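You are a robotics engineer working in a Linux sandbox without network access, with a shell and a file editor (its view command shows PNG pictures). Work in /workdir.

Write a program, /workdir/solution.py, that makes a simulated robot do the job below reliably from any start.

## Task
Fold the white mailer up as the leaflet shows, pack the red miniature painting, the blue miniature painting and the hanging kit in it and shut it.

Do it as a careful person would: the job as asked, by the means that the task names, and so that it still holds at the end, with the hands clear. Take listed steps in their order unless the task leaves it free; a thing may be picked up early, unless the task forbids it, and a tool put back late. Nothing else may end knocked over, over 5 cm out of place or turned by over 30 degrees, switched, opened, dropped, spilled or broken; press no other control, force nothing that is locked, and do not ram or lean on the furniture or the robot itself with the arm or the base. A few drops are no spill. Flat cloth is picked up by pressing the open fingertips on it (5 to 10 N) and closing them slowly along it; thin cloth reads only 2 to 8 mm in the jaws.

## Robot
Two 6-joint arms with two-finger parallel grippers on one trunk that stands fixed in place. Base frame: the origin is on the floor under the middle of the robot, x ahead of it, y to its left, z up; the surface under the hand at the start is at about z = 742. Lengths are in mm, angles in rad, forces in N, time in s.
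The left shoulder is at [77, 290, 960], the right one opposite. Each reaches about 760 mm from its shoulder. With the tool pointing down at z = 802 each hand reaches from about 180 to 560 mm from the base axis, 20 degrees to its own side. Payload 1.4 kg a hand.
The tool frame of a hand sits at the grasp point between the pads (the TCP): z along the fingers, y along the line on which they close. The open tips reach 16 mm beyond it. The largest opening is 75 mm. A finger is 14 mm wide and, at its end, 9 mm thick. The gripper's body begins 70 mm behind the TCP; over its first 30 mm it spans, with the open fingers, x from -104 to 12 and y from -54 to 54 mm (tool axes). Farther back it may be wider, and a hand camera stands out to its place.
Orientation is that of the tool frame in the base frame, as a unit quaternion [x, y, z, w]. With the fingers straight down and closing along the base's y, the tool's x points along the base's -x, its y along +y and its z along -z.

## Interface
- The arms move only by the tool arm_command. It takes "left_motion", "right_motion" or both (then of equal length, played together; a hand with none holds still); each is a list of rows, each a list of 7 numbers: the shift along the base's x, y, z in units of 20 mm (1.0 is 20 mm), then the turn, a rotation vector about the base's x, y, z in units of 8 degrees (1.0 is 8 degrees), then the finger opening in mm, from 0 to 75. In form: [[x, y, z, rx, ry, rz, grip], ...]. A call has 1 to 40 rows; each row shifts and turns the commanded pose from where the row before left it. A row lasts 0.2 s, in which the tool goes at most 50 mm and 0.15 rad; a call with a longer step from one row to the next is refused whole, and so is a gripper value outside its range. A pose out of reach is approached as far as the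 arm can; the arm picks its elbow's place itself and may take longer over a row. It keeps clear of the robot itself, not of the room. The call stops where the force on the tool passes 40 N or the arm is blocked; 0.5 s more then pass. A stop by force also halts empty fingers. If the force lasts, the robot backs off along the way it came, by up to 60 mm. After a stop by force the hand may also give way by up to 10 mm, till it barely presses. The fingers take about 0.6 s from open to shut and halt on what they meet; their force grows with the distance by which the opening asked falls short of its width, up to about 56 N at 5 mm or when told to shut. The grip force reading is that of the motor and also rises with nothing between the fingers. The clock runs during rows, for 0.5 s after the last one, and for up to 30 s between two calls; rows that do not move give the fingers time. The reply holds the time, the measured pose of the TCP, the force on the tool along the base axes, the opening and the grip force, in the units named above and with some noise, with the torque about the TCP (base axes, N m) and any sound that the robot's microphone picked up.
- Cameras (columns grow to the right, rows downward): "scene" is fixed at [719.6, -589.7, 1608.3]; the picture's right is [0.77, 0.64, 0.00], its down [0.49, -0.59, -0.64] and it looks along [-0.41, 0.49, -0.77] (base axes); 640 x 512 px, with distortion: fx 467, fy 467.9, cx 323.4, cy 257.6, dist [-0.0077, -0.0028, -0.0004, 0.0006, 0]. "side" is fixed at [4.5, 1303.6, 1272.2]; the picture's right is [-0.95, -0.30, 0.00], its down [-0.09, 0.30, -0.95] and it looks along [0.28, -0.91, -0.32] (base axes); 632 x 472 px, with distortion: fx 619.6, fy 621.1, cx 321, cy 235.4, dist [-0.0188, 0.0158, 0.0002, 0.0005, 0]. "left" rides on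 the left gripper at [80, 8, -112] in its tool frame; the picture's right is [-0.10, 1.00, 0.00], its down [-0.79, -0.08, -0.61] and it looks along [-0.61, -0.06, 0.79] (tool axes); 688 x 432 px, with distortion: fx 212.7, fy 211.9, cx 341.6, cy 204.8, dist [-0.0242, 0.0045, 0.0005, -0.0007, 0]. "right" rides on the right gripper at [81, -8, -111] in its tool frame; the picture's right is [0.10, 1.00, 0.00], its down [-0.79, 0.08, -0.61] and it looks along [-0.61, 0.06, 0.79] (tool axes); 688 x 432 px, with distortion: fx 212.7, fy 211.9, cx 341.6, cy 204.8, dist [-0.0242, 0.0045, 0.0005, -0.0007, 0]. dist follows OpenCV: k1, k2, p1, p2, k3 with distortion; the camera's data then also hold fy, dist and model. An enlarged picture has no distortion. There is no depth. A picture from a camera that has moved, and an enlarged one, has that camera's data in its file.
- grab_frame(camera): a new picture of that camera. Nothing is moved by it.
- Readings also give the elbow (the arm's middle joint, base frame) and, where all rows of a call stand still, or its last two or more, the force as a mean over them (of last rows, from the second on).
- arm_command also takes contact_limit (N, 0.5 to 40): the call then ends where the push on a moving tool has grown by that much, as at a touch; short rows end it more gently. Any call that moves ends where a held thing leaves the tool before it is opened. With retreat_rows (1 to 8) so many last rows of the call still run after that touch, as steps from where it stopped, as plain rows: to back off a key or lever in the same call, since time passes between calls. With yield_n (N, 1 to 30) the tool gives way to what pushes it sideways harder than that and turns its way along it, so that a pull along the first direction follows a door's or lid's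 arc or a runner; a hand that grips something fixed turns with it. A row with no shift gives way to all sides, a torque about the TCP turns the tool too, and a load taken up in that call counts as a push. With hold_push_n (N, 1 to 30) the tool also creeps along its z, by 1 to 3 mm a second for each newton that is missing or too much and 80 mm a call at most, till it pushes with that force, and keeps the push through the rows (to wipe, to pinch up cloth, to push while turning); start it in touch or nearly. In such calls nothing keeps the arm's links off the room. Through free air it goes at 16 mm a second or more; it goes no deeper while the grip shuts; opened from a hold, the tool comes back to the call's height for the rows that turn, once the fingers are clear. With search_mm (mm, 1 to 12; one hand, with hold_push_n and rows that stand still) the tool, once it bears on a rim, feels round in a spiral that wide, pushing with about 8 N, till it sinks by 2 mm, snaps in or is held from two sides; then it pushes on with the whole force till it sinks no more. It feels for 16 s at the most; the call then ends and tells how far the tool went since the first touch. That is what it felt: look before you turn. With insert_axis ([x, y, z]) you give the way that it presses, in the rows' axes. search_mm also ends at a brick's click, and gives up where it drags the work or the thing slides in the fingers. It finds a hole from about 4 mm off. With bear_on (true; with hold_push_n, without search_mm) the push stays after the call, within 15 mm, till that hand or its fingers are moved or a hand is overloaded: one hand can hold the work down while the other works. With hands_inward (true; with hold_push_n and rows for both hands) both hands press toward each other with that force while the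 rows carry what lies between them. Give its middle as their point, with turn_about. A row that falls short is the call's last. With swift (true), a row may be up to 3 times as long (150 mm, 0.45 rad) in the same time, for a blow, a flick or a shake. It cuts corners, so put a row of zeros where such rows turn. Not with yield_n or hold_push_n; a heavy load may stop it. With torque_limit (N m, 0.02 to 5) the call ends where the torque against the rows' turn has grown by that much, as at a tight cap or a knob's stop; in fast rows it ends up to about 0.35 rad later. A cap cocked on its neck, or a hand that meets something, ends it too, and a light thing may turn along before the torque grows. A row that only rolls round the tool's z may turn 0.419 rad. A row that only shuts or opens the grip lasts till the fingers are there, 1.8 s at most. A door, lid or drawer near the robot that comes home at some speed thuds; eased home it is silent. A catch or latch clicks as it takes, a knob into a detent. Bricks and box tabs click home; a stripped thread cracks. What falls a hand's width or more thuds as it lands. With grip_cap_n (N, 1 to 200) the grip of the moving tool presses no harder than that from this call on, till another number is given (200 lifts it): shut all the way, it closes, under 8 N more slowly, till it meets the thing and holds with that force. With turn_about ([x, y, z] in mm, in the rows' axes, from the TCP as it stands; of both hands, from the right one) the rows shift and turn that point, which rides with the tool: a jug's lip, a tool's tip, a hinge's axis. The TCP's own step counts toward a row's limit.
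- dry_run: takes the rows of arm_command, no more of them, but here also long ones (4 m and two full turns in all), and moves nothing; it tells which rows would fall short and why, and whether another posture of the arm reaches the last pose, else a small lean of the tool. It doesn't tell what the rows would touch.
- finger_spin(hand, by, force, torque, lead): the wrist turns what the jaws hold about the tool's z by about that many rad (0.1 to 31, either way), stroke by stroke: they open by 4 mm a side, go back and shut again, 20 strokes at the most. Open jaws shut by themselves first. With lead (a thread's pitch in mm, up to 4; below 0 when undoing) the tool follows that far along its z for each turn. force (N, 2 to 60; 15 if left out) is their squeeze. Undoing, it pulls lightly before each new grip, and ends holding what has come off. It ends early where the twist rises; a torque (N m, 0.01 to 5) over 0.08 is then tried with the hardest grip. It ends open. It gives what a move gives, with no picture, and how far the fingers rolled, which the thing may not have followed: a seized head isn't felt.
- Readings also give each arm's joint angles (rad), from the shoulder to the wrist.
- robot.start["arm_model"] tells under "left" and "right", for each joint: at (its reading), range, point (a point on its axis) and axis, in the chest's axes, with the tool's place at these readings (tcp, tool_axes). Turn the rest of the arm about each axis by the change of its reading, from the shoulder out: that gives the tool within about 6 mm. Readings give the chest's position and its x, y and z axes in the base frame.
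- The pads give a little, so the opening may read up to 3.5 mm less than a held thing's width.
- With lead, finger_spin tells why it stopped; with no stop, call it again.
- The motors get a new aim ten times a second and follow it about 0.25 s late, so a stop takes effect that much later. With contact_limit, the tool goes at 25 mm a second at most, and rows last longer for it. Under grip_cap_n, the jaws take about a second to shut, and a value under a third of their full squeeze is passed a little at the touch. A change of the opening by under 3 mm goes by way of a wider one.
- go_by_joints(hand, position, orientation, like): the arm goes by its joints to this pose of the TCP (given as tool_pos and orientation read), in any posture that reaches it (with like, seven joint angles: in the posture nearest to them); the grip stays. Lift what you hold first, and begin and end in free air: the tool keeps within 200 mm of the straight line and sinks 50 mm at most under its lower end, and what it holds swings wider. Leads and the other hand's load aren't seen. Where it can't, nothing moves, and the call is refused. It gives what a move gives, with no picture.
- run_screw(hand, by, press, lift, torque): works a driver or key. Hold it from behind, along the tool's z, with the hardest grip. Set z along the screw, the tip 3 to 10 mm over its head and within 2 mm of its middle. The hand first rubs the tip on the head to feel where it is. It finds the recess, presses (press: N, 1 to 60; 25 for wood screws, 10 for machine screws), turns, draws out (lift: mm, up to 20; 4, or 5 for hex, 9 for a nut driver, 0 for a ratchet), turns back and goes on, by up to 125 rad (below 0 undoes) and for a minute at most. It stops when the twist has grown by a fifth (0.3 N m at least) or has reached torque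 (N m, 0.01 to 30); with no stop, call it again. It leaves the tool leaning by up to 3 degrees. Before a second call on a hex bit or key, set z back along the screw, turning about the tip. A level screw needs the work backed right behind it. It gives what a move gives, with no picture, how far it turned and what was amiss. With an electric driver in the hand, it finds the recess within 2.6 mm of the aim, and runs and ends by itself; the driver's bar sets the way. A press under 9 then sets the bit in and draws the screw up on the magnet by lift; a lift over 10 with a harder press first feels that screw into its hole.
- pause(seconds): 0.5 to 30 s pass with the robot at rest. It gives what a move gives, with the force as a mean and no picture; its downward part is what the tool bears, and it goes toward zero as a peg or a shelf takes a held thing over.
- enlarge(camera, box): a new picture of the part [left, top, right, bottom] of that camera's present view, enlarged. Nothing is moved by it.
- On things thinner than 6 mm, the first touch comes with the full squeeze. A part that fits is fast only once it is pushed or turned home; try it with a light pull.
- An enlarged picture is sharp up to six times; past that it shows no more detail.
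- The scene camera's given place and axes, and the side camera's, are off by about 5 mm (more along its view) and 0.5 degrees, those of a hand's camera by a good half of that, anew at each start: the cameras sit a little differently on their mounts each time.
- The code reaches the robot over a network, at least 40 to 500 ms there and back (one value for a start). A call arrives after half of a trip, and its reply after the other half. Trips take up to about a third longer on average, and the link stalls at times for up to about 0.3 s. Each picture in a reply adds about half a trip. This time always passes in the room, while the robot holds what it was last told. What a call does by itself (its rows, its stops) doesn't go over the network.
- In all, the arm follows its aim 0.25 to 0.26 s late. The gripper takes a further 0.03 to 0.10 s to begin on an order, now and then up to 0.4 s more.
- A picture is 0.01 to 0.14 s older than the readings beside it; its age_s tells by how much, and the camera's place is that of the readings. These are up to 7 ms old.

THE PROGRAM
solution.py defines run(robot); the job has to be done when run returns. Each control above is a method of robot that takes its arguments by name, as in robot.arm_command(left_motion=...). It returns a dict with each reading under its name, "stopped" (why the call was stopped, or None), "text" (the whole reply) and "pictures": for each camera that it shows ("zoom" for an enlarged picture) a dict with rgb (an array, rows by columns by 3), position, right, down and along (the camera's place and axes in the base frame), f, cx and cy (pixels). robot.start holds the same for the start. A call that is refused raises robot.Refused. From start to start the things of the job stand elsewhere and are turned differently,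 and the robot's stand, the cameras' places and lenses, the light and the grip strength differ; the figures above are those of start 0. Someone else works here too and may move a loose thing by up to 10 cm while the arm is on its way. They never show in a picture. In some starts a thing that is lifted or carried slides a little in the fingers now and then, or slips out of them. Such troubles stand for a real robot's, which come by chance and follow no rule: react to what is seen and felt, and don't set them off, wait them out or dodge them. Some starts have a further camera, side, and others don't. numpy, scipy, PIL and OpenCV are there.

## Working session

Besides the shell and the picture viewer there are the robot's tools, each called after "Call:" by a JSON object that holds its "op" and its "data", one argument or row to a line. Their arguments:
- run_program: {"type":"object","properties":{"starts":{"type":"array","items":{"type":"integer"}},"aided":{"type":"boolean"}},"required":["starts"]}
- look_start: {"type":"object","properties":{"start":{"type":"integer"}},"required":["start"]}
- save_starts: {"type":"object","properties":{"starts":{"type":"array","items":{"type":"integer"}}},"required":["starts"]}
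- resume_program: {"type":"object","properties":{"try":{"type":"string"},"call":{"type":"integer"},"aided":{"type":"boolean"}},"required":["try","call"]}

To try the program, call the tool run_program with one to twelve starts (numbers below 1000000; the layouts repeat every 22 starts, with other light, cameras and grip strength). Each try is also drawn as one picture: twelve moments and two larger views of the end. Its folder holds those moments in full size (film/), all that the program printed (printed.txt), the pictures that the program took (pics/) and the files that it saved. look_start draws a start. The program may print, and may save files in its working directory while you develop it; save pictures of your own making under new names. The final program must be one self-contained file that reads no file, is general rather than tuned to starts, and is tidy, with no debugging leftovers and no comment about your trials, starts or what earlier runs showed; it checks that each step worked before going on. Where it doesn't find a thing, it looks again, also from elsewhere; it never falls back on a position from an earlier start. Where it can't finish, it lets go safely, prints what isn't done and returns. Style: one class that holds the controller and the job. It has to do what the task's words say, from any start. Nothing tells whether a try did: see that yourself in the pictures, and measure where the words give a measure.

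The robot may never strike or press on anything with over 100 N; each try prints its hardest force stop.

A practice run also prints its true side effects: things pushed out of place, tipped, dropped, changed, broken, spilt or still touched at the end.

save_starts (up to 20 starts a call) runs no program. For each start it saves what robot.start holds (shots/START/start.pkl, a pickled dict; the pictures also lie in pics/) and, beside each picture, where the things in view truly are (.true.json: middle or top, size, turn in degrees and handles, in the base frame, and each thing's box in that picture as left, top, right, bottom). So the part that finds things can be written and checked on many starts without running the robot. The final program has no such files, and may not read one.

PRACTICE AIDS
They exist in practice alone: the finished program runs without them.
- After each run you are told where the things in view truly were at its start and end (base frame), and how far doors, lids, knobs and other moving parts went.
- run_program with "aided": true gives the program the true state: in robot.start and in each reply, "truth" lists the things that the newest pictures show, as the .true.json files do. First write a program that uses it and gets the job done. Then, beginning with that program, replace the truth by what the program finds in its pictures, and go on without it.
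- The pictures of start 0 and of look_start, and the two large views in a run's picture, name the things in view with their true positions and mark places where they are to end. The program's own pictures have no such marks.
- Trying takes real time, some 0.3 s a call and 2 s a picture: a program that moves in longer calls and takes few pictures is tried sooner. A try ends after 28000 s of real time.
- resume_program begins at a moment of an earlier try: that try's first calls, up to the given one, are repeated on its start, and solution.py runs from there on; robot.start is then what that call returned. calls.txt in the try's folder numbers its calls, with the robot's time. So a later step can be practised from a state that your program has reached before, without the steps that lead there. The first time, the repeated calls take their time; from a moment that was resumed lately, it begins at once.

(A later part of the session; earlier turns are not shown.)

```bash
cd /workdir; cat src/a_head.py src/b_ctl.py
```

```text
"""Folds the white mailer, packs the two paintings and the hanging kit into it and shuts it.

Room frame: x to the robot's right, y ahead of it, z up from the table (mm, degrees).
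Mailer frame: origin under the middle of its floor, x to its right wall, y to its back wall.
"""
import itertools
import re
from collections import namedtuple

import cv2
import numpy as np
from scipy.ndimage import map_coordinates
from scipy.signal import fftconvolve
from scipy.spatial.distance import cdist
from scipy.spatial.transform import Rotation


def rot(vector):
    return cv2.Rodrigues(np.array(vector, float))[0]


def unrot(matrix):
    return Rotation.from_matrix(matrix[:3, :3]).as_rotvec()


def spin(axis, degrees):
    return rot(np.eye(3)['xyz'.index(axis)] * np.radians(degrees))


def pose(turn, place):
    matrix = np.eye(4)
    matrix[:3, :3], matrix[:3, 3] = turn, place
    return matrix


def flat(x, y, heading=0.0):
    """A pose on the table."""
    return pose(spin('z', heading), (x, y, 0))


def up(height):
    return pose(np.eye(3), (0, 0, height))


def unflat(matrix):
    return np.array([matrix[0, 3], matrix[1, 3], np.degrees(np.arctan2(matrix[1, 0], matrix[0, 0]))])


def carry(matrix, points):
    return np.asarray(points, float) @ matrix[:3, :3].T + matrix[:3, 3]


def polar(radius, degrees):
    return radius * np.array([np.cos(np.radians(degrees)), np.sin(np.radians(degrees))])


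def wrap(degrees, period=360):
    return (degrees + period / 2) % period - period / 2


def refine(misses, guess, rounds, soft):
    """Least squares that heeds misses beyond `soft` less and less. Gives the fit, its misses and its weight matrix."""
    guess = np.array(guess, float)
    for _ in range(rounds):
        now = misses(guess)
        heed = 1 / np.sqrt(1 + (now / soft) ** 2)
        slopes = np.array([(misses(guess + 0.01 * unit) - now) * 100 * heed for unit in np.eye(len(guess))])
        weight = slopes @ slopes.T + 1e-6 * np.eye(len(guess))
        guess -= np.linalg.solve(weight, slopes @ (now * heed))
    return guess, misses(guess), weight


def mirrored(half):
    return half + [(-x, y) for x, y in half[::-1] if x]


inv = np.linalg.inv
norm = np.linalg.norm

HANDS = ('left', 'right')
SIGN = {'left': -1, 'right': 1}
OTHER = {'left': 'right', 'right': 'left'}
ROOM = pose(spin('z', -90), (0, 0, 742))  # the room frame in the robot's base frame
JOINTS = [0, 1, 3, 4, 5, 6]
SPRINGS = np.array([80, 80, 80, 10, 10, 10])  # stiffness of the joints, N m per rad
FRICTION = np.radians([.15, .35, .22, .25, .23, .2])  # the lag that their friction causes
DOWN = np.array([[0., -1, 0], [-1, 0, 0], [0, 0, -1]])  # fingers down, camera toward the robot
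TIP = 16.0  # from the TCP to the fingertips
PAD = 8.4  # thickness of a fingertip
CARD = 2.8
WALL = 73.0

# The blank, panel by panel: parent, a point of the crease, its axis, outline when flat.
PANELS = {
    'floor': (None, (0, 0), (1, 0), mirrored([(93.5, -56.5), (93.5, 56.5)])),
    'front': ('floor', (0, -56.5), (-1, 0), mirrored(
        [(0, -118.6), (5.4, -120), (9.6, -124), (11.1, -129.6), (90.3, -129.6), (90.3, -56.5)])),
    'back': ('floor', (0, 56.5), (1, 0), mirrored([(90.3, 56.5), (90.3, 130.2)])),
    'lid': ('back', (0, 130), (1, 0), mirrored([(82.6, 130), (82.6, 240.5)])),
    'flap': ('lid', (0, 240.5), (1, 0), mirrored(
        [(77.3, 240.5), (77.3, 286.3), (76, 293), (71.3, 300.7), (64, 305.6), (55, 307.3)]))}
SIDE_PANELS = {
    'front ear': ('front', 90, [(90, -127.5), (117.5, -125.8), (142.2, -111.8), (142.2, -64.2), (138.3, -60.3),
                                (90, -60.3)]),
    'back ear': ('back', 90, [(90, 60.3), (138.3, 60.3), (142.2, 64.2), (142.2, 111.8), (117.5, 125.8), (90, 127.5)]),
    'outer': ('floor', 93.5, [(93.5, -58), (166.5, -58), (166.5, 58), (93.5, 58)]),
    'top': ('outer', 166.5, [(166.5, -53.7), (173, -53.7), (173, 53.7), (166.5, 53.7)]),
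    'inner': ('top', 173, [(173, -53.5), (244, -50.7), (244, -41), (247, -38.5), (247, -21), (244, -18.5),
                           (244, 18.5), (247, 21), (247, 38.5), (244, 41), (244, 50.7), (173, 53.5)]),
    'wing': ('lid', 82.6, [(82.6, 132.8), (92.7, 134.3), (105, 139), (113, 144), (121, 150.6), (135, 164.8),
                           (146, 179.6), (145.8, 210.8), (82.6, 233.6)])}
PANELS.update({
    f'{hand} {name}': (f'{hand} {parent}' if parent in SIDE_PANELS else parent, (SIGN[hand] * crease, 0),
                       (0, -SIGN[hand]), [(SIGN[hand] * x, y) for x, y in outline][::SIGN[hand]])
    for hand in HANDS for name, (parent, crease, outline) in SIDE_PANELS.items()})
LID_PANELS = ['lid', 'flap', 'left wing', 'right wing']

# A stop on a hand's way: pose, opening, the force to push with, and where across the jaws that force acts.
Stop = namedtuple('Stop', 'pose opening push across', defaults=(None, (0, 0, 0), 0.0))

# What is packed, in this order: size, and colour (hue, its spread, least saturation).
GOODS = {'red miniature painting': ((75, 52, 16), (0, 16, 110)),
         'blue miniature painting': ((75, 52, 16), (217, 25, 80)),
         'hanging kit': ((70, 44, 16), (50, 10, 130))}


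class Packer:
    """The controller of both arms, their eyes, and the job."""

    def __init__(self, robot):
        self.robot = robot
        self.reading = {key: value for key, value in robot.start.items() if key != 'pictures'}
        self.chain = {hand: self.read_chain(robot.start, hand) for hand in HANDS}
        self.errors = {hand: np.zeros(24) for hand in HANDS}
        self.command = {hand: self.read_pose(hand) for hand in HANDS}
        self.grip = {hand: min(75.0, self.reading[f'{hand}_width']) for hand in HANDS}
        self.droop = {hand: np.zeros(6) for hand in HANDS}
        self.adrift = False  # a call ended early, so the commanded poses are known only roughly
        self.box = None  # the mailer's pose
        self.bend = dict.fromkeys(PANELS, 0.0)  # the angle of each panel's crease
        self.goods = {}

    # ------------------------------------------------------------ kinematics

    @staticmethod
    def read_chain(start, hand):
        model = start['arm_model'][hand]
        chest = inv(ROOM) @ pose(np.eye(3), start['chest position'])
        axes = np.array(model['axis'], float)[JOINTS] @ chest[:3, :3].T
        tool = pose(Rotation.from_matrix(np.array(model['tool_axes']).T).as_matrix(), model['tcp'])
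        return {'at': np.array(model['at'])[JOINTS], 'range': np.array(model['range'])[JOINTS],
                'points': carry(chest, np.array(model['point'])[JOINTS]),
                'axes': axes / norm(axes, axis=1)[:, None], 'tool': chest @ tool}

    def forward(self, hand, joints):
        """The tool's pose, the joints' axes and a point on each, as the motors have them."""
        chain, link, axes, points = self.chain[hand], np.eye(4), [], []
        for axis, point, angle in zip(chain['axes'], chain['points'], joints - chain['at']):
            axes.append(link[:3, :3] @ axis)
            points.append(carry(link, point))
            turn = rot(axis * angle)
            link = link @ pose(turn, point - turn @ point)
        return link @ chain['tool'], np.array(axes), np.array(points)

    def inverse(self, hand, goal, joints=None):
        """Joint angles for a pose, and the miss that is left."""
        limits = self.chain[hand]['range']
        joints = np.array([0.5, 0.5, 1.4, 1.0, 1.55, 0.5]) if joints is None else joints.copy()
        for _ in range(60):
            tool, axes, points = self.forward(hand, joints)
            miss = np.r_[goal[:3, 3] - tool[:3, 3], 200 * unrot(goal[:3, :3] @ tool[:3, :3].T)]
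            if norm(miss) < 0.05:
                break
            jacobian = np.vstack([np.cross(axes, tool[:3, 3] - points).T, 200 * axes.T])
            step = np.linalg.solve(jacobian.T @ jacobian + 25 * np.eye(6), jacobian.T @ miss)
            before = joints
            joints = np.clip(joints + step * min(1, 0.4 / np.abs(step).max()), limits[:, 0] + .06, limits[:, 1] - .06)
            if np.abs(joints - before).max() < 1e-4:
                break
        return joints, norm(miss)

    def true_pose(self, hand, joints, errors=None):
        """The tool's pose with the joints' offsets, their sag and the shoulder's misplacement."""
        errors = self.errors[hand] if errors is None else errors
        tool, axes, points = self.forward(hand, joints)
        order = np.arange(6)[:, None]
        levers = (carry(tool, (-44, 0, -110)) - points + (order < 3) * (points[3] - points)
                  + (order < 2) * 1.3 * (points[2] - points))
        load = (axes * np.cross(levers, (0, 0, -1))).sum(1) / 100
        turn, middle = rot(np.radians(errors[12:15])), np.array([0, 400, 0])
        shoulder = pose(turn, middle - turn @ middle + errors[15:18])
        return shoulder @ self.forward(hand, joints + np.radians(errors[:6] + errors[6:12] * load))[0]

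    def read_pose(self, hand):
        turn = Rotation.from_quat(self.reading[f'{hand}_orientation']).as_matrix()
        return inv(ROOM) @ pose(turn, self.reading[f'{hand}_tool_pos'])

    def read_joints(self, hand):
        return self.inverse(hand, self.read_pose(hand), np.array(self.reading[f'{hand}_joint angles'])[JOINTS])[0]

    def where(self, hand):
        return self.true_pose(hand, self.read_joints(hand))

    def motor_joints(self, hand, goal):
        """The readings at which the tool truly is at the goal, or as near as it gets, and the miss."""
        joints, asked = None, goal
        for _ in range(3):
            joints, miss = self.inverse(hand, asked, joints)
            asked = goal @ inv(self.true_pose(hand, joints)) @ self.forward(hand, joints)[0]
        return joints, miss

    def wind_up(self, hand, joints, push, across=0.0):
        """How far beyond their angles the soft joints must be sent for a fingertip to push with a force."""
        tool, axes, points = self.forward(hand, joints)
        return np.cross(axes, carry(tool, (0, -SIGN[hand] * across, TIP)) - points) @ push / 1000 / SPRINGS

    def order_pose(self, hand, joints):
        limits = self.chain[hand]['range']
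        return self.forward(hand, np.clip(joints, limits[:, 0] + .06, limits[:, 1] - .06))[0]

    @staticmethod
    def aim(hand, place, lean=0.0, pitch=0.0, roll=0.0, across=0.0, back=0.0):
        """A tool pose, written for the right hand and mirrored for the left.

        The fingertips point inward by lean and ahead by pitch; roll turns the camera outward. The point that
        comes to the place lies level with the tips, `across` from the middle of the jaws (outward at roll 0)
        and `back` toward the camera.
        """
        turn = spin('y', lean) @ spin('x', pitch) @ spin('z', roll) @ DOWN
        goal = pose(turn, np.array(place, float) - turn @ (back, -across, TIP))
        return goal if hand == 'right' else np.diag([-1., 1, 1, 1]) @ goal @ np.diag([1., -1, 1, 1])

    @staticmethod
    def finger_points(opening, spacing=9):
        points = []
        for z in np.arange(TIP, -67, -spacing):
            slope = np.interp(-z, (-16, 15, 37, 49), (-6, -35, -59, -98))
            thick = np.interp(-z, (-16, 55), (PAD, 21))
            points += [(x, side * (opening / 2 + depth), z) for side in (-1, 1) for depth in (0, thick)
                       for x in np.linspace(slope, 6, int((6 - slope) / spacing) + 2)]
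        return np.array(points)

    def hull(self, hand, goal, opening):
        """The arm at a pose as parts made of balls (middles, radius); None if it is out of reach."""
        joints, miss = self.inverse(hand, goal)
        if miss > 1:
            return None
        _, axes, points = self.forward(hand, joints)

        def block(low, high):
            return carry(goal, list(itertools.product(*(np.linspace(a, b, int((b - a) / 15) + 2)
                                                        for a, b in zip(low, high)))))

        return {'fingers': (carry(goal, self.finger_points(opening)), 0),
                'body': (block((-101, -51, -97), (9, 51, -73)), 4),
                'camera': (block((76, -17, -134), (100, 17, -110)), 4),
                'bracket': (carry(goal, np.linspace((-20, 0, -150), (80, 0, -135), 8)), 10),
                'motor': (carry(goal, np.linspace((-44, 0, -110), (-44, 0, -200), 7)), 32),
                'wrist': (np.r_[np.linspace(points[4] - 20 * axes[4], points[4], 3),
                                np.linspace(points[3] - 20 * axes[3], points[3] + 20 * axes[3], 4)], 35),
                'forearm': (np.linspace(points[2], points[3], 12), 30)}

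    @staticmethod
    def gap(one, other):
        """The distance between two hulls."""
        return min(cdist(a, b).min() - r - s for a, r in one.values() for b, s in other.values())

    @staticmethod
    def trunk_gap(hull):
        low, high = np.array([-400, -110, 98]), np.array([400, 145, 131])
        return min(norm(np.maximum(0, np.maximum(low - points, points - high)), axis=1).min() - radius
                   for part, (points, radius) in hull.items() if part != 'forearm')

    def margin(self, hand, goal, opening=0):
        """How much room an arm has at a pose: to the trunk, to the table and to its joints' ends."""
        hull = self.hull(hand, goal, opening)
        if hull is None:
            return -99.0
        joints, (low, high) = self.inverse(hand, goal)[0], self.chain[hand]['range'].T
        return min(self.trunk_gap(hull) - 18, 3 * np.degrees(np.minimum(joints - low, high - joints).min() - .06),
                   *(points[:, 2].min() - radius for part, (points, radius) in hull.items() if part != 'fingers'))

    # ------------------------------------------------------------ motion

    def call(self, control, **arguments):
        reply = getattr(self.robot, control)(**arguments)
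        self.reading.update({key: value for key, value in reply.items() if key != 'pictures'})
        return reply

    def rows(self, hand, stops, step, turn):
        rows, here, grip = [], self.command[hand], self.grip[hand]
        for goal, opening in stops:
            grip = grip if opening is None else opening
            shift = ROOM[:3, :3] @ (goal[:3, 3] - here[:3, 3])
            twist = ROOM[:3, :3] @ unrot(goal[:3, :3] @ here[:3, :3].T)
            count = int(max(1, np.ceil(norm(shift) / step), np.ceil(norm(twist) / turn)))
            rows += [[*(shift / count / 20).tolist(), *(np.degrees(twist) / count / 8).tolist(), float(grip)]] * count
            here = goal
        return rows

    def play(self, stops, step=30, turn=0.13, **options):
        """Takes the motors through their stops; False if the call ended early."""
        rows = {hand: self.rows(hand, path, step, turn) for hand, path in stops.items()}
        count = max(map(len, rows.values()))
        rows = {hand: part + [[0.0] * 6 + part[-1][6:]] * (count - len(part)) for hand, part in rows.items()}
        for first in range(0, count, 40):
            motions = {f'{hand}_motion': part[first:first + 40] for hand, part in rows.items()}
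            reply = self.call('arm_command', **motions, **options)
            short = re.search(r'\(row (\d+):[^)]*short by', reply['text'])
            for hand, part in rows.items():
                for row in part[first:first + (int(short[1]) if short else 40)]:
                    twist, shift = np.radians(row[3:6]) * 8 @ ROOM[:3, :3], 20 * np.array(row[:3]) @ ROOM[:3, :3]
                    self.command[hand] = pose(rot(twist) @ self.command[hand][:3, :3], self.command[hand][:3, 3] + shift)
                    self.grip[hand] = row[6]
                if reply['stopped']:
                    self.command[hand] = self.read_pose(hand)
            if short or reply['stopped']:
                self.adrift = True
                return False
        return True

    def move(self, paths, frame=np.eye(4), settle=0, slack=30, **options):
        """Moves hands through true poses, given in the frame. A stop is a pose or a Stop."""
        stops, wanted, sent = {}, {}, {}
        for hand, path in paths.items():
            stops[hand], before = [], self.read_joints(hand)
            for stop in path if isinstance(path, list) else [path]:
                stop = Stop(*stop) if isinstance(stop, tuple) else Stop(stop)
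                wanted[hand], miss = self.motor_joints(hand, frame @ stop.pose)
                if miss > slack:
                    raise RuntimeError(f'a place is out of reach of the {hand} hand')
                sent[hand] = (wanted[hand] + self.lag(hand, wanted[hand] - before)
                              + self.wind_up(hand, wanted[hand], frame[:3, :3] @ stop.push, stop.across))
                stops[hand].append((self.order_pose(hand, sent[hand]), stop.opening))
                before = wanted[hand]
        arrived = self.play(stops, **options)
        for _ in range(settle):
            late = [hand for hand in paths
                    if norm((self.forward(hand, wanted[hand])[0] - self.read_pose(hand))[:3, 3]) > 1.2]
            if not late or not arrived:
                break
            for hand in late:
                sent[hand] += wanted[hand] - self.read_joints(hand)
            arrived = self.play({hand: [(self.order_pose(hand, sent[hand]), None)] for hand in late})
        return arrived

    def travel(self, goals, frame=np.eye(4), **options):
        """Takes free hands straight to their goals, each wrist turning the way that its joints allow."""
        paths = {}
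        for hand, stop in goals.items():
            stop = Stop(*stop) if isinstance(stop, tuple) else Stop(stop)
            here, goal = self.where(hand), frame @ stop.pose
            start, end = self.read_joints(hand), self.motor_joints(hand, goal)[0]
            shares = np.linspace(0, 1, int(np.abs(end - start).max() / 0.8) + 2)[1:]
            paths[hand] = [Stop(pose(self.true_pose(hand, start + share * (end - start))[:3, :3],
                                     here[:3, 3] + share * (goal - here)[:3, 3]), stop.opening) for share in shares]
        return self.move(paths, step=45, turn=0.14, **options)

    def lag(self, hand, travel):
        """By how much the joints, held back by friction and weight, end short of their orders."""
        return self.droop[hand] + FRICTION * np.tanh(travel / 0.004)

    def anchor(self, hand):
        """Orders a free hand to its own place in absolute terms, so that its commanded pose is known exactly."""
        goal = self.order_pose(hand, self.read_joints(hand) + self.droop[hand])
        place = ROOM @ goal
        self.call('go_by_joints', hand=hand, position=place[:3, 3].tolist(),
                  orientation=Rotation.from_matrix(place[:3, :3]).as_quat().tolist(),
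                  like=self.reading[f'{hand}_joint angles'])
        self.command[hand] = goal

    def shift(self, offsets, opening=None, **options):
        """Moves hands by offsets in the room, from where they were last sent."""
        return self.play({hand: [(pose(np.eye(3), offset) @ self.command[hand], opening)]
                          for hand, offset in offsets.items()}, **options)

    def jaws(self, hand, opening, force=200):
        """Opens or shuts the jaws and tells how wide they then are."""
        self.play({hand: [(self.command[hand], opening)] * 2}, grip_cap_n=force)
        return self.reading[f'{hand}_width']
```

```bash
cd /workdir; cat src/e_fold.py; cat dev/h.py; cat v
```

```text
    # ------------------------------------------------------------ folding

    @staticmethod
    def sided(hand, x, y, heading=0.0):
        """A frame on the table, written for the right hand and mirrored for the left."""
        return flat(SIGN[hand] * x, y, SIGN[hand] * heading)

    def press(self, hand, goal, frame, push, opening=None, across=0.0):
        """Comes down on a pose from just above it, then builds up a downward push without sliding."""
        self.move({hand: (up(12) @ goal, opening)}, frame, settle=2)
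        self.move({hand: [up(-6) @ goal] * 3}, frame, step=7)
        self.move({hand: Stop(goal, None, (0, 0, -push), across)}, frame, step=8)

    def standing(self, hand, point, lean, pitch, roll):
        """The pose at which shut fingertips stand on a point of the mailer's upper face."""
        x, y, _ = carry(self.box, (*point, 0))
        goal = self.aim(hand, (SIGN[hand] * x, y, CARD), lean, pitch, roll)
        return up(np.abs(goal[2, :2]) @ (6, PAD)) @ goal

    def hold(self, hand, goal, push=18):
        """Pins the mailer to the table."""
        self.travel({hand: (pose(np.eye(3), (0, 0, 40)) @ goal @ up(-60), 0)})
        self.press(hand, goal, np.eye(4), push)

    def unhold(self, hand, goal):
        self.move({hand: [goal, up(12) @ goal, up(40) @ goal @ up(-70)]})

    def card(self, bend, names=PANELS):
        """Panels at the given angles as a hull."""
        poses, parts = self.panel_poses({**self.bend, **bend}), {}
        for name in names:
            rim = self.rim(name, 8)[0]
            rings = [rim.mean(0) + share * (rim[::skip] - rim.mean(0)) for share, skip in ((1, 1), (.7, 2), (.35, 4))]
            parts[name] = carry(self.box @ poses[name], np.concatenate(rings)), CARD / 2
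        return parts

    @staticmethod
    def on_side(outer, rolled, along, off):
        """(x, z) of a point on the right side's inner wall, `off` from its outer face."""
        whole = outer + rolled
        return (np.array([93.5, CARD / 2]) + polar(73, outer) + polar(6.5, outer + rolled / 2)
                + polar(along, whole) + polar(off, whole - 90))

    def finger(self, hand, place, push, lean, pitch, roll):
        """A stop with the inner edge of the shut fingertips at (x, z), pushing with a force in that plane."""
        across = -PAD * np.sign(np.cos(np.radians(roll)))
        return Stop(self.aim(hand, (place[0], 0, place[1]), lean, pitch, roll, across), 0,
                    (SIGN[hand] * push[0], 0, push[1]), across)

    def behind(self, hand, angle, normal, axial, *stance):
        """A stop with the fingers behind the edge of a wall whose crease is the frame's y axis."""
        place = polar(WALL, angle) + polar(CARD / 2, angle - 90) + (0, CARD / 2) - polar(18, max(90, angle))
        return self.finger(hand, place, polar(normal, angle + 90) - polar(axial, angle), *stance)

    def flick(self, hand, frame, edge, path, force, *stance):
        """Bends a flat panel up by pressing the fingers against its edge and lifting it by friction."""
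        def at(place, push=(0, 0), lean=-3):
            return self.finger(hand, place, push, lean, *stance)

        self.move({hand: [at((edge + 8, 40)), at((edge + 8, 8))]}, frame, settle=1)
        self.move({hand: at((edge + 8, -4))}, frame, step=5)
        self.move({hand: [at((edge, -1), (-force - 2, -4)), at((edge, -1), (-force, -4))]}, frame, step=12)
        self.move({hand: [at((edge, 10), (-force, 0))] + [at(*stop) for stop in path]}, frame, step=6)

    def on_front(self, hand, lean, pitch, roll, radius=42, tilt=0, push=(0, 0)):
        """A stop with the front wall between the jaws and the floor tilted up about its back crease."""
        x, z = polar(113, tilt) + polar(radius, 90 - lean)
        goal = flat(0, 56.5, -90 * SIGN[hand]) @ self.aim(hand, (x, 0, z), lean, pitch, roll)
        return Stop(goal, None, (0, -push[0], push[1]))

    def behind_back(self, angle, lean, normal, axial):
        """A stop with the left fingertips behind the back wall, just below the lid's crease."""
        stop = self.finger('left', polar(62, angle) + polar(CARD / 2, angle - 90) + (0, CARD / 2),
                           polar(normal, angle + 90) - polar(axial, angle), lean, 10, 0)
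        frame = flat(0, 56.5, -90)
        return stop._replace(pose=frame @ stop.pose, push=frame[:3, :3] @ stop.push)

    def plan_front(self):
        """Chooses which hand lifts the front wall, and how both hands stand for it."""
        swept = [self.card({'front': angle}, ('front', 'left front ear', 'right front ear')) for angle in (60, 90, 120)]
        lifts, plans = [], []
        for hand, pitch, roll, side in itertools.product(HANDS, (-8, -20, 5, 20), (0, 180), (1, -1)):
            frames = [self.box @ flat(side * x, -56.5, -90 * SIGN[hand]) for x in (-26, 60)]
            poses = [frames[stage] @ self.finger(hand, place, (0, 0), lean, pitch, roll).pose for stage, place, lean in
                     ((0, (81, 5), -3), (0, (25, 55), 5), (1, (85, 10), 8), (1, (-38, 48), 15))]
            room = min(30, *(self.margin(hand, goal) for goal in poses)) - abs(pitch + 5) / 5
            lifts.append((room, hand, frames, (pitch, roll), side, poses[1::2]))
        for room, hand, frames, stance, side, poses in sorted(lifts, key=lambda lift: -lift[0])[:6]:
            lifters = [self.hull(hand, goal, 0) for goal in poses]
            for lean, pitch, roll in itertools.product((55, 40, 20), (0, 25, -20), (0, 45)):
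                goal = self.standing(OTHER[hand], (-42 * side, 22), lean, pitch, roll)
                holder = self.hull(OTHER[hand], goal, 0)
                if all(lifters) and holder:
                    gaps = [(self.gap(holder, lifter) - 45) / 2 for lifter in lifters]
                    gaps += [2 * self.gap(holder, card) for card in swept]
                    plans.append((min(room, self.margin(OTHER[hand], goal), *gaps), hand, frames, stance, goal))
        return max(plans, key=lambda plan: plan[0])

    def raise_front(self):
        """Lifts the front wall off the table and creases it, so that the mailer can be held by it."""
        room, hand, frames, stance, holder = self.plan_front()

        def at(x, z, lean):
            return self.finger(hand, (x, z), (0, 0), lean, *stance)

        self.note('plan', room, hand, stance)
        self.hold(OTHER[hand], holder, 24)
        self.travel({hand: at(WALL + 8, 60, -3)}, frames[0])
        self.flick(hand, frames[0], WALL, [(polar(WALL, angle), polar(normal, angle + 90) - polar(6, angle), lean)
                                           for angle, normal, lean in ((25, 1.7, 0), (52, 2.7, 5))], 6.5, *stance)
        self.note('flicked')
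        self.move({hand: [at(66, 38, 5), at(85, 25, 8)]}, frames[0], step=15)
        self.move({hand: [at(85, 25, 8), at(82, 8, 8)]}, frames[1], step=20)
        self.move({hand: [self.behind(hand, *stop, *stance) for stop in (
            (22, 0, 3, 8), (45, 2.4, 3, 10), (70, 3.4, 1, 12), (95, 5, 1, 15), (108, 6, 2, 15))]}, frames[1], step=12)
        self.note('stroked')
        self.move({hand: [self.behind(hand, 85, 2, 0, 15, *stance), self.behind(hand, 50, 0, 0, 12, *stance),
                          at(60, 110, 8)]}, frames[1], step=20)
        self.unhold(OTHER[hand], holder)
        self.travel({hand: (self.rest_pose(hand), 75) for hand in HANDS})
        self.bend['front'] = 55

    def route(self, goal):
        """Poses of the mailer on its way to a goal: it first slides there, then turns."""
        start = unflat(self.box)
        count, turn = int(norm(goal[:2] - start[:2]) / 40) + 1, wrap(goal[2] - start[2])
        slide = np.linspace(start, (*goal[:2], start[2]), count + 1)
        return [flat(*place) for place in np.r_[slide, np.linspace(slide[-1], slide[-1] + (0, 0, turn),
                                                                   int(abs(turn) / 6) + 2)[1:]]]

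    def pinch_front(self, hand, pitch, roll):
        lean = np.clip(85 - self.bend['front'], 5, 30)
        self.travel({hand: (self.on_front(hand, lean, pitch, roll, 115).pose, 55)}, self.box)
        self.move({hand: self.on_front(hand, lean, pitch, roll)}, self.box, settle=1)
        return 1 < self.jaws(hand, 0) < 6

    def pull(self, hand, pitch, roll, route, lean=20):
        """Takes the mailer along a route by its front wall, lifted a little."""
        grip = self.on_front(hand, lean, pitch, roll).pose
        self.move({hand: [up(8) @ place @ grip for place in route + route[-1:]] + [route[-1] @ grip]}, step=25, turn=.1)
        self.box = route[-1]

    def release_front(self, hand, pitch, roll, lean=20):
        self.jaws(hand, 45)
        self.move({hand: self.on_front(hand, lean, pitch, roll, 115)}, self.box)

    def drag(self, goal, last):
        """Brings the mailer to a goal in as many grips as it takes, and keeps the last grip."""
        for _ in range(5):
            route = self.route(np.array(goal, float))

            def length(stance):
                return len(list(itertools.takewhile(lambda place: min(
                    self.margin(stance[0], place @ self.on_front(stance[0], 20, *stance[1:], radius).pose, 45)
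                    for radius in (42, 115)) > 8, route)))

            stances = [last] + list(itertools.product(HANDS[::-1], (0, 15, -15, 30), (180, 0)))
            stance = last if length(last) == len(route) else max(stances, key=length)
            self.note('drag', stance, length(stance), len(route))
            if self.pinch_front(*stance):
                self.pull(*stance, route[:length(stance)])
                if stance == last and length(last) == len(route):
                    return
            self.release_front(*stance)
            self.travel({stance[0]: self.rest_pose(stance[0])})
            self.look()
        raise RuntimeError('the mailer could not be turned')

    def fold_back(self):
        """The right hand holds the front wall throughout; the lid points to the left."""
        crease = self.box @ flat(0, 56.5, -90)

        def tilted(tilt, lean, normal=0):
            return self.on_front('right', lean, 30, 0, 42, tilt, polar(normal, tilt + 90))

        def left(x, z, lean, pitch=0):
            return self.aim('left', (x, 0, z), lean, pitch, 0, PAD)

        self.travel({'left': (left(60, 80, 48), 0)}, crease)
        self.press('left', left(32, 4, 52), crease, 15)
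        self.move({'right': [tilted(30, 0, 1.5), tilted(60, -5, 2.5), tilted(85, -12, 4), tilted(100, -16, 4.5)]},
                  self.box, step=15, turn=.08)
        self.note('rolled')
        self.move({'right': [tilted(80, -8, 2), tilted(50, 0)]}, self.box, step=20, turn=.1)
        self.move({'left': [left(32, 8, 52), left(130, 45, 52), left(270, 60, 58, 10), left(280, 20, 58, 10)]},
                  crease, step=40)
        self.move({'right': [tilted(25, 0), tilted(0, 0), tilted(0, -5, -4)]}, self.box, step=20, turn=.1)
        self.note('down')
        self.move({'left': left(110, 20, 60, 10)}, crease, step=40)
        for *stop, lean, against in ((45, 60, 0, 0, -5, 0), (70, 58, 2, 1.5, -5, 1), (92, 50, 5, 3, -3, 3),
                                     (115, 40, 6, 3, 20, 2), (140, 30, 7, 2, 48, 0), (168, 25, 10, 0, 55, 0)):
            self.move({'left': self.behind_back(*stop),
                       'right': self.on_front('right', lean, 30, 0, push=(-against, -5))}, self.box, step=15, turn=.08)
        self.note('over')
        self.move({'left': [self.behind_back(*stop) for stop in ((140, 30, 3, 0), (110, 42, 1, 0), (80, 50, 0, 0))]
                   + [flat(0, 56.5, -90) @ left(45, 20, 50, 10)]}, self.box)
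        self.note('back set')

    def fold_front(self):
        """The left fingertips stand on the table behind the back wall, so that the mailer cannot slide."""
        self.press('left', self.aim('left', (16, 0, 0), 50, 10, 0, PAD), self.box @ flat(0, 56.5, -90), 12)
        self.move({'right': [self.on_front('right', lean, 30, 0, push=(0, -push))
                             for lean, push in ((20, 3), (-22, 6), (10, 2))]}, self.box, step=15, turn=.1)
        self.release_front('right', 30, 0, 10)
        self.note('free')
        crease = self.box @ flat(25, -56.5, -90)
        self.move({'right': [(self.aim('right', (75, 0, z), 5, 15), 0) for z in (95, 40)]}, crease)
        for stop in ((60, 0, 0, 5), (78, 2.5, 2, 3), (97, 5, 3.5, 5), (120, 6, 3, 12), (145, 7, 2, 18), (168, 8.5, 1, 20)):
            self.move({'right': self.behind('right', *stop, 15, 0)}, crease, step=12, turn=.08)
            self.note(str(stop[0]))
        self.move({'right': [self.behind('right', *stop, 15, 0) for stop in ((140, 3, 0, 18), (110, 1, 0, 12), (80, 0, 0, 5))]
                   + [self.aim('right', (30, 0, 120), 5, 15)]}, crease)
        self.note('front set')
import sys,os,glob,pickle,subprocess
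sys.path.insert(0,'/workdir/dev')
from sol import *
np.set_printoptions(precision=1,suppress=True,linewidth=170)
NAMES={'front wall':'front','back wall':'back','lid flap':'flap','tuck flap':'flap','lid':'lid'}
def pname(n):
    n=n.replace('white mailer','').strip()
    return NAMES.get(n,n.replace('outer wall','outer').replace('inner wall','inner').replace('wall top','top').replace('lid wing','wing'))
def sh(n): return {'front':'F','back':'B','lid':'L','flap':'T'}.get(n,''.join(w[0] for w in n.split()))
def room(t): return inv(ROOM)@pose(spin('z',t['yaw']),[*t['centre'][:2],742])
class Dev(Packer):
    KEEP=('robot','out','pics','marks')
    def __init__(s,robot,resume=None):
        s.out=open('log.txt','w',buffering=1);sys.stdout=s.out;s.pics=[];s.marks={}
        if resume:
            run,name=resume;f=glob.glob(f'/workdir/runs/{run:03d}_*/marks.pkl' if isinstance(run,int) else f'/workdir/runs/{run}*/marks.pkl')[0]
            s.marks=pickle.load(open(f,'rb'));s.__dict__.update(pickle.loads(s.marks[name]));s.robot=robot
            old=dict(s.reading);s.reading.update({k:v for k,v in robot.start.items() if k!='pictures'})
            print('resumed',name,s.n,[norm(np.subtract(old[h+'_tool_pos'],s.reading[h+'_tool_pos'])).round(1) for h in HANDS])
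            s.marks={k:v for k,v in s.marks.items() if pickle.loads(v)['n']<=s.n}
        else:
            super().__init__(robot);s.cams=list(robot.start['pictures']);s.n=0;s.tb=None;s.tang={}
    def mark(s,name):
        s.marks[name]=pickle.dumps({k:v for k,v in s.__dict__.items() if k not in s.KEEP});print(f'== {name} call {s.n} t={s.reading["time"]}')
        pickle.dump(s.marks,open('marks.pkl','wb'))
    def call(s,control,**a):
        r=super().call(control,**a);s.n+=1;s.last=r if control!='grab_frame' else None
        extra=[l for l in r.get('text','').split('\n') if any(w in l for w in('sound','short by','hear','click','thud'))]
        if r.get('stopped') or extra: print('   !!',s.n,r.get('stopped'),extra)
        if r.get('truth'):
            t=r['truth'];s.seen={pname(x['name']):x['now'] for x in t if 'now' in x};s.tang.update(s.seen)
            for x in t:
                if x['name']=='white mailer': s.tb=room(x);s.tilt=x['tilt']
            s.things={x['name']:x for x in t}
        return r
    def picture(s,camera,tag=''):
        v=super().picture(camera)
        s.pics.append(dict({k:x for k,x in v.items() if k!='colour'},tag=tag or getattr(s,'tag',''),tb=s.tb,tang=dict(s.tang),seen=getattr(s,'seen',{}),things=getattr(s,'things',{}),box=s.box,bend=dict(s.bend),hands={h:(s.where(h),s.reading[h+'_width']) for h in HANDS}))
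        return v
    def note(s,*w):
        if len(w)==1 and isinstance(w[0],str):
            if getattr(s,'REP',1): s.rep(w[0])
            return s.see(w[0],**getattr(s,'K',dict(X=(0,0,60),size=560)))
        if len(w)==2 and isinstance(w[1],str) and w[1] in HANDS: return s.rep(w[0],[w[1]])
        print('  ',*[round(x,2) if isinstance(x,float) else x for x in w])
    def zoom(s,cam='scene',X=(40,0,50),size=400,tag=''):
        if not hasattr(s,'fixed'): s.fixed={}
        if cam not in s.fixed: s.fixed[cam]={k:x for k,x in Packer.picture(s,cam).items() if k not in('colour',)}
        p=s.fixed[cam];X=carry(s.box,X);u=s.project(p,X);w=size*p['f']/norm(X-p['pose'][:3,3])/2
        H,W=p['rgb'].shape[:2];h=w*H/W;u=np.clip(u,[w,h],[W-w,H-h])
        r=s.call('enlarge',camera=cam,box=[int(b) for b in(u[0]-w,u[1]-h,u[0]+w,u[1]+h)])
        s.pics.append(dict(rgb=list(r['pictures'].values())[0]['rgb'],tag=tag,camera=cam+'z'));s.tr(tag)
    def tr(s,tag=''):
        if s.tb is None: return
        print(f'    #{len(s.pics)-1} {tag}',*[f'{sh(k)}={v:.0f}'+('' if k in s.seen else '?') for k,v in s.tang.items() if abs(v)>=1],'| dM',unflat(inv(s.box)@getattr(s,'gauge',np.eye(4))@s.tb),f'tilt{s.tilt}' if s.tilt else '')
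    def see(s,tag='',cam='side',**k):
        if cam=='side' and 'side' not in getattr(s,'cams',['side']): cam='scene'
        if cam in('side','scene'): s.zoom(cam,tag=tag,**k)
        else: s.picture(cam,tag);s.tr(tag)
    def rep(s,tag='',hands=HANDS):
        o=[]
        for h in hands:
            P=inv(s.box)@s.where(h);R=(ROOM@s.box)[:3,:3].T
            o.append(f"{h[0]}:{carry(P,(0,0,16))} e{s.box[:3,:3].T@(s.read_pose(h)-s.command[h])[:3,3]} F{R@np.array(s.reading[h+'_ft_force'])} w{s.reading[h+'_width']}")
        print(f"[{s.reading['time']:.0f}] {tag}",*o)
    def sync(s,cam='scene'):
        if not hasattr(s,'gauge'): s.gauge=s.box@inv(s.tb);return
        s.box=s.gauge@s.tb;s.box=flat(*unflat(s.box))
    def look(s,*a,**k):
        s.see('look',size=560);s.sync();s.bend.update({k:v for k,v in s.tang.items() if k in s.bend})
    def save(s):
        pickle.dump(dict(pics=s.pics),open('data.pkl','wb'));s.out.flush()
def main(robot,job,resume=None,cls=Dev):
    d=cls(robot,resume)
    try: job(d)
    except Exception:
        import traceback;traceback.print_exc(file=d.out)
    finally: d.save()
#!/bin/bash
# usage: [R=run] [K=lastK] v [pics] [cols] [w]
if [ -n "$K" ]; then for r in $(ls -d /workdir/runs/* | tail -$K); do echo $r; tail -${N:-30} $r/log.txt; done; exit; fi
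if [ -n "$R" ]; then r=$(ls -d /workdir/runs/${R}* | head -1); else r=$(ls -d /workdir/runs/* | tail -1); fi; n=$(basename $r | cut -d_ -f1); echo $r
[ -z "$Q" ] && cat $r/log.txt | tail -${N:-80}
rm -f /tmp/v.png; python3 /workdir/dev/view.py $(basename $r) "${1:-all}" ${2:-4} ${3:-420}
```

View /tmp/v.png

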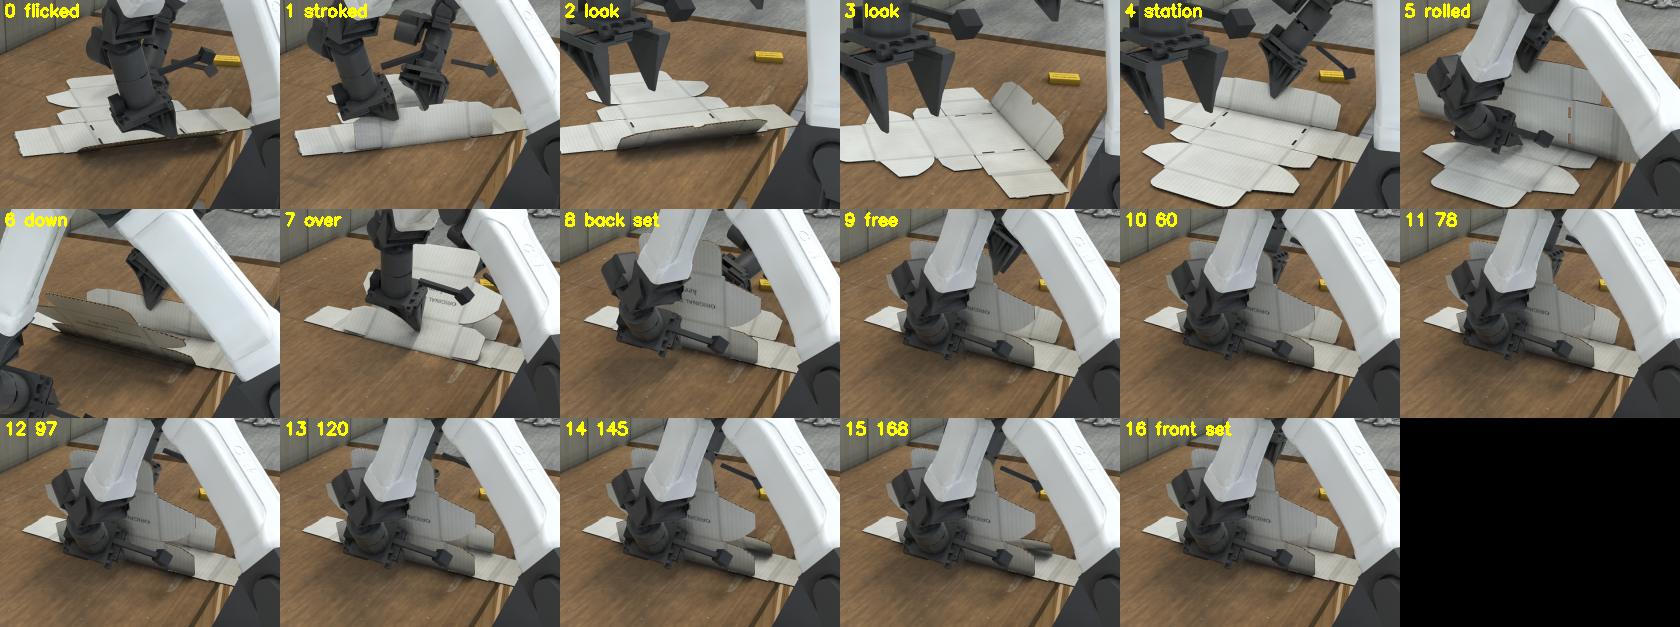

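```bash
cd /workdir; cat runs/046*/log.txt | cut -c1-220; ls runs/046*; cat src/d_cal.py src/e_goods.py
```

```text
resumed clear 83 [np.float64(0.4), np.float64(0.8)]
   plan 24.01 left (-20, 0)
[162] flicked l:[  22.2 -119.7   45.9] e[  5.7 -46.4 -18.9] F[ 1.1 -6.7 -2. ] w0.0 r:[44.  24.4  1. ] e[-55.  -14.   61.2] F[-0.4 -0.3 20.5] w0.0
    #0 flicked F=36 | dM [-0.7  0.7 -1. ] 
[170] stroked l:[-61.4 -41.3  53.2] e[  7.2 -13.6   4.3] F[ 1.4 -6.3  3.3] w0.0 r:[44.  24.6  1.1] e[-54.9 -13.8  61.3] F[-0.2  0.1 21.2] w0.0
    #1 stroked F=112 | dM [-1.4  1.4 -1. ] 
    #2 look lfe=-1 F=50 | dM [-0.7  0.7 -1. ] 
== front call 102 t=179.4
   drag ('right', 0, 180) 19 27
   !! 103 None ['right hand out of reach, approached as far as the arm can: row 8 (row 8: the arm would meet the other arm; short by 14.0 mm and 0.035 rad)']
    #3 look lfe=-1 F=57 | dM [  9.1 -13.1  -1.9] 
   drag ('right', 30, 0) 11 11
    #4 station lfe=-1 F=68 | dM [  0.5 -10.6  -0.2] tilt1
== station call 118 t=220.6
    #5 rolled lfe=-1 F=1 B=103 | dM [ 1.8 58.4 -0.2] tilt103
    #6 down lfe=-1 F=92 B=41 | dM [ 2.5 -9.6 -1.2] 
    #7 over rbe=-8 lfe=-1 F=34 B=141 lbe=-8 | dM [  2.5 -13.6  -1.2] 
    #8 back set lfe=-1 F=34 B=74 | dM [  2.5 -13.6  -1.2] 
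== B call 140 t=262.1
    #9 free lfe=-1 F=49 B=69 | dM [ 0.5 -3.6 -3.2] 
    #10 60 lfe=-1 F=49 B=69 | dM [ 0.5 -2.6 -3.2] 
    #11 78 lfe=-1 F=71 B=69 | dM [ 0.6 -0.6 -3.2] 
    #12 97 lfe=-1 F=90 B=70 | dM [ 1.6 -0.6 -2.2] tilt1
    #13 120 lfe=-1 F=108 B=70 | dM [ 1.6  0.4 -2.2] 
    #14 145 rfe=-1 lfe=-1 F=136 B=70 | dM [ 1.6  0.4 -2.2] 
    #15 168 rfe=-8 lfe=-8 F=142 B=70 | dM [ 1.6  0.4 -2.2] 
    #16 front set F=78 B=70 | dM [ 1.6 -0.6 -2.2] 
== F call 164 t=295.6
calls.txt
data.pkl
film
film.png
log.txt
marks.pkl
pics
printed.txt
solution.py
    # ------------------------------------------------------------ getting ready

    def rest_pose(self, hand):
        return self.aim(hand, (290, 330, 205), 0, 0, 20)

    def calibrate(self):
        """Finds the flat blank, then learns the errors of arms and cameras by viewing it from many sides."""
        for hand in HANDS:
            self.anchor(hand)
        self.move({hand: (self.rest_pose(hand), 75) for hand in HANDS})
        views = [self.picture(camera) for camera in (*HANDS, 'scene')]
        self.box, match = self.search_blank(views)
        if match < 0.4:
            raise RuntimeError('the flat mailer is not to be seen')
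        stands = [((170, 400, 150), 0, 0, 90), ((100, 410, 110), 35, 10, 90), ((130, 460, 120), 10, 30, 45),
                  ((240, 380, 110), -25, 15, 20), ((130, 340, 100), 10, 0, -30), ((90, 330, 90), 45, 0, 0),
                  ((150, 280, 120), 5, -28, 85), ((130, 330, 150), 0, -12, 30)]
        sightings, views = [], views[:2]
        for count, stand in enumerate([None] + stands):
            if stand:
                self.move({hand: self.aim(hand, *stand) for hand in HANDS})
                for hand in HANDS:
                    wanted = self.motor_joints(hand, self.aim(hand, *stand))[0]
                    self.droop[hand] += np.clip(wanted - self.read_joints(hand), -.015, .015) / count
                views = [self.picture(hand) for hand in HANDS]
            fits = [(view, self.fit_camera(view)) for view in views]
            sightings += [(view, *fit) for view, fit in fits if fit]
            if sightings:
                left = self.fit_errors(sightings)
        self.note('calibrated', len(sightings), left, *map(np.degrees,self.droop.values()), unflat(self.box))

    def note(self, *words):
        pass


    # ------------------------------------------------------------ handling the goods

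    def over(self, hand, place, height):
        """The hand upright over one of the goods, with its jaws across the short side."""
        x, y, heading = unflat(place)
        roll = wrap(SIGN[hand] * heading + 90 - 45, 180) + 45
        return max((self.aim(hand, (SIGN[hand] * x, y, height), 0, pitch, roll + turn)
                    for pitch in (0, -10, 10) for turn in (0, -180, 180)),
                   key=lambda goal: min(self.margin(hand, goal, 75), self.margin(hand, up(70) @ goal, 75), 20))

    def seek(self, names):
        """Finds goods on the table, from more and more viewpoints."""
        missing = list(names)
        for stand in (None, ((400, 380, 230), -10, 0, 0), ((200, 380, 230), 10, 15, 45), ((420, 330, 200), 0, -15, 90)):
            if stand:
                self.travel({hand: (self.aim(hand, *stand), 75) for hand in HANDS})
            views = [self.picture(camera) for camera in (*HANDS, 'scene')]
            for name in missing[:]:
                fits = [fit for fit in (self.spot(view, name) for view in views) if fit and fit[1] < 6]
                if fits:
                    self.goods[name] = min(fits, key=lambda fit: fit[1])[0]
                    missing.remove(name)
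            if not missing:
                return
        raise RuntimeError(f'the {missing[0]} is not to be seen')

    def pick(self, name):
        """Picks up one of the goods and tells which hand has it."""
        for _ in range(6):
            place = self.goods[name]
            hand = 'left' if place[0, 3] < 0 else 'right'
            self.travel({hand: (self.over(hand, place, 95), 75)})
            fit = self.spot(self.picture(hand), name)
            if not fit or fit[1] > 4:
                self.travel({hand: self.rest_pose(hand)})
                self.seek([name])
                continue
            self.goods[name] = fit[0]
            self.note('spotted', name, unflat(fit[0]), fit[1])
            if norm((fit[0] - place)[:3, 3]) > 25:
                continue
            goal = self.over(hand, fit[0], 3)
            self.move({hand: up(30) @ goal}, settle=1)
            self.move({hand: goal}, step=12)
            self.jaws(hand, 0, 25)
            self.move({hand: up(20) @ goal}, step=12)
            if self.holds(hand, name):
                return hand
            self.move({hand: [goal, (goal, 75), (goal, 75), (goal, 75), up(95) @ goal]}, step=15)
        raise RuntimeError(f'the {name} could not be picked up')

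    def holds(self, hand, name):
        return abs(self.reading[f'{hand}_width'] + 1.5 - GOODS[name][0][1]) < 5

    def clear_table(self):
        """Puts aside those goods that lie where the mailer is going to be turned and folded."""
        spots = {'left': [(x, y) for x in (-400, -510) for y in (350, 470)], 'right': [(535, 350), (535, 470)]}
        for _ in range(7):
            self.seek(GOODS)
            near = [name for name, place in self.goods.items() if -340 < place[0, 3] < 500]
            if not near:
                return
            hand = self.pick(near[0])
            others = np.array([place[:2, 3] for name, place in self.goods.items() if name != near[0]])
            spot = max(spots[hand], key=lambda spot: min(norm(others - spot, axis=1).min(), 110))
            goal = self.over(hand, flat(*spot, 90 + SIGN[hand] * 20), 4)
            self.move({hand: up(30) @ self.where(hand)})
            self.travel({hand: up(50) @ goal})
            self.move({hand: goal}, step=15)
            self.jaws(hand, 75)
            self.move({hand: up(100) @ goal})
            self.travel({hand: self.rest_pose(hand)})
        raise RuntimeError('the table could not be cleared for folding')
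```

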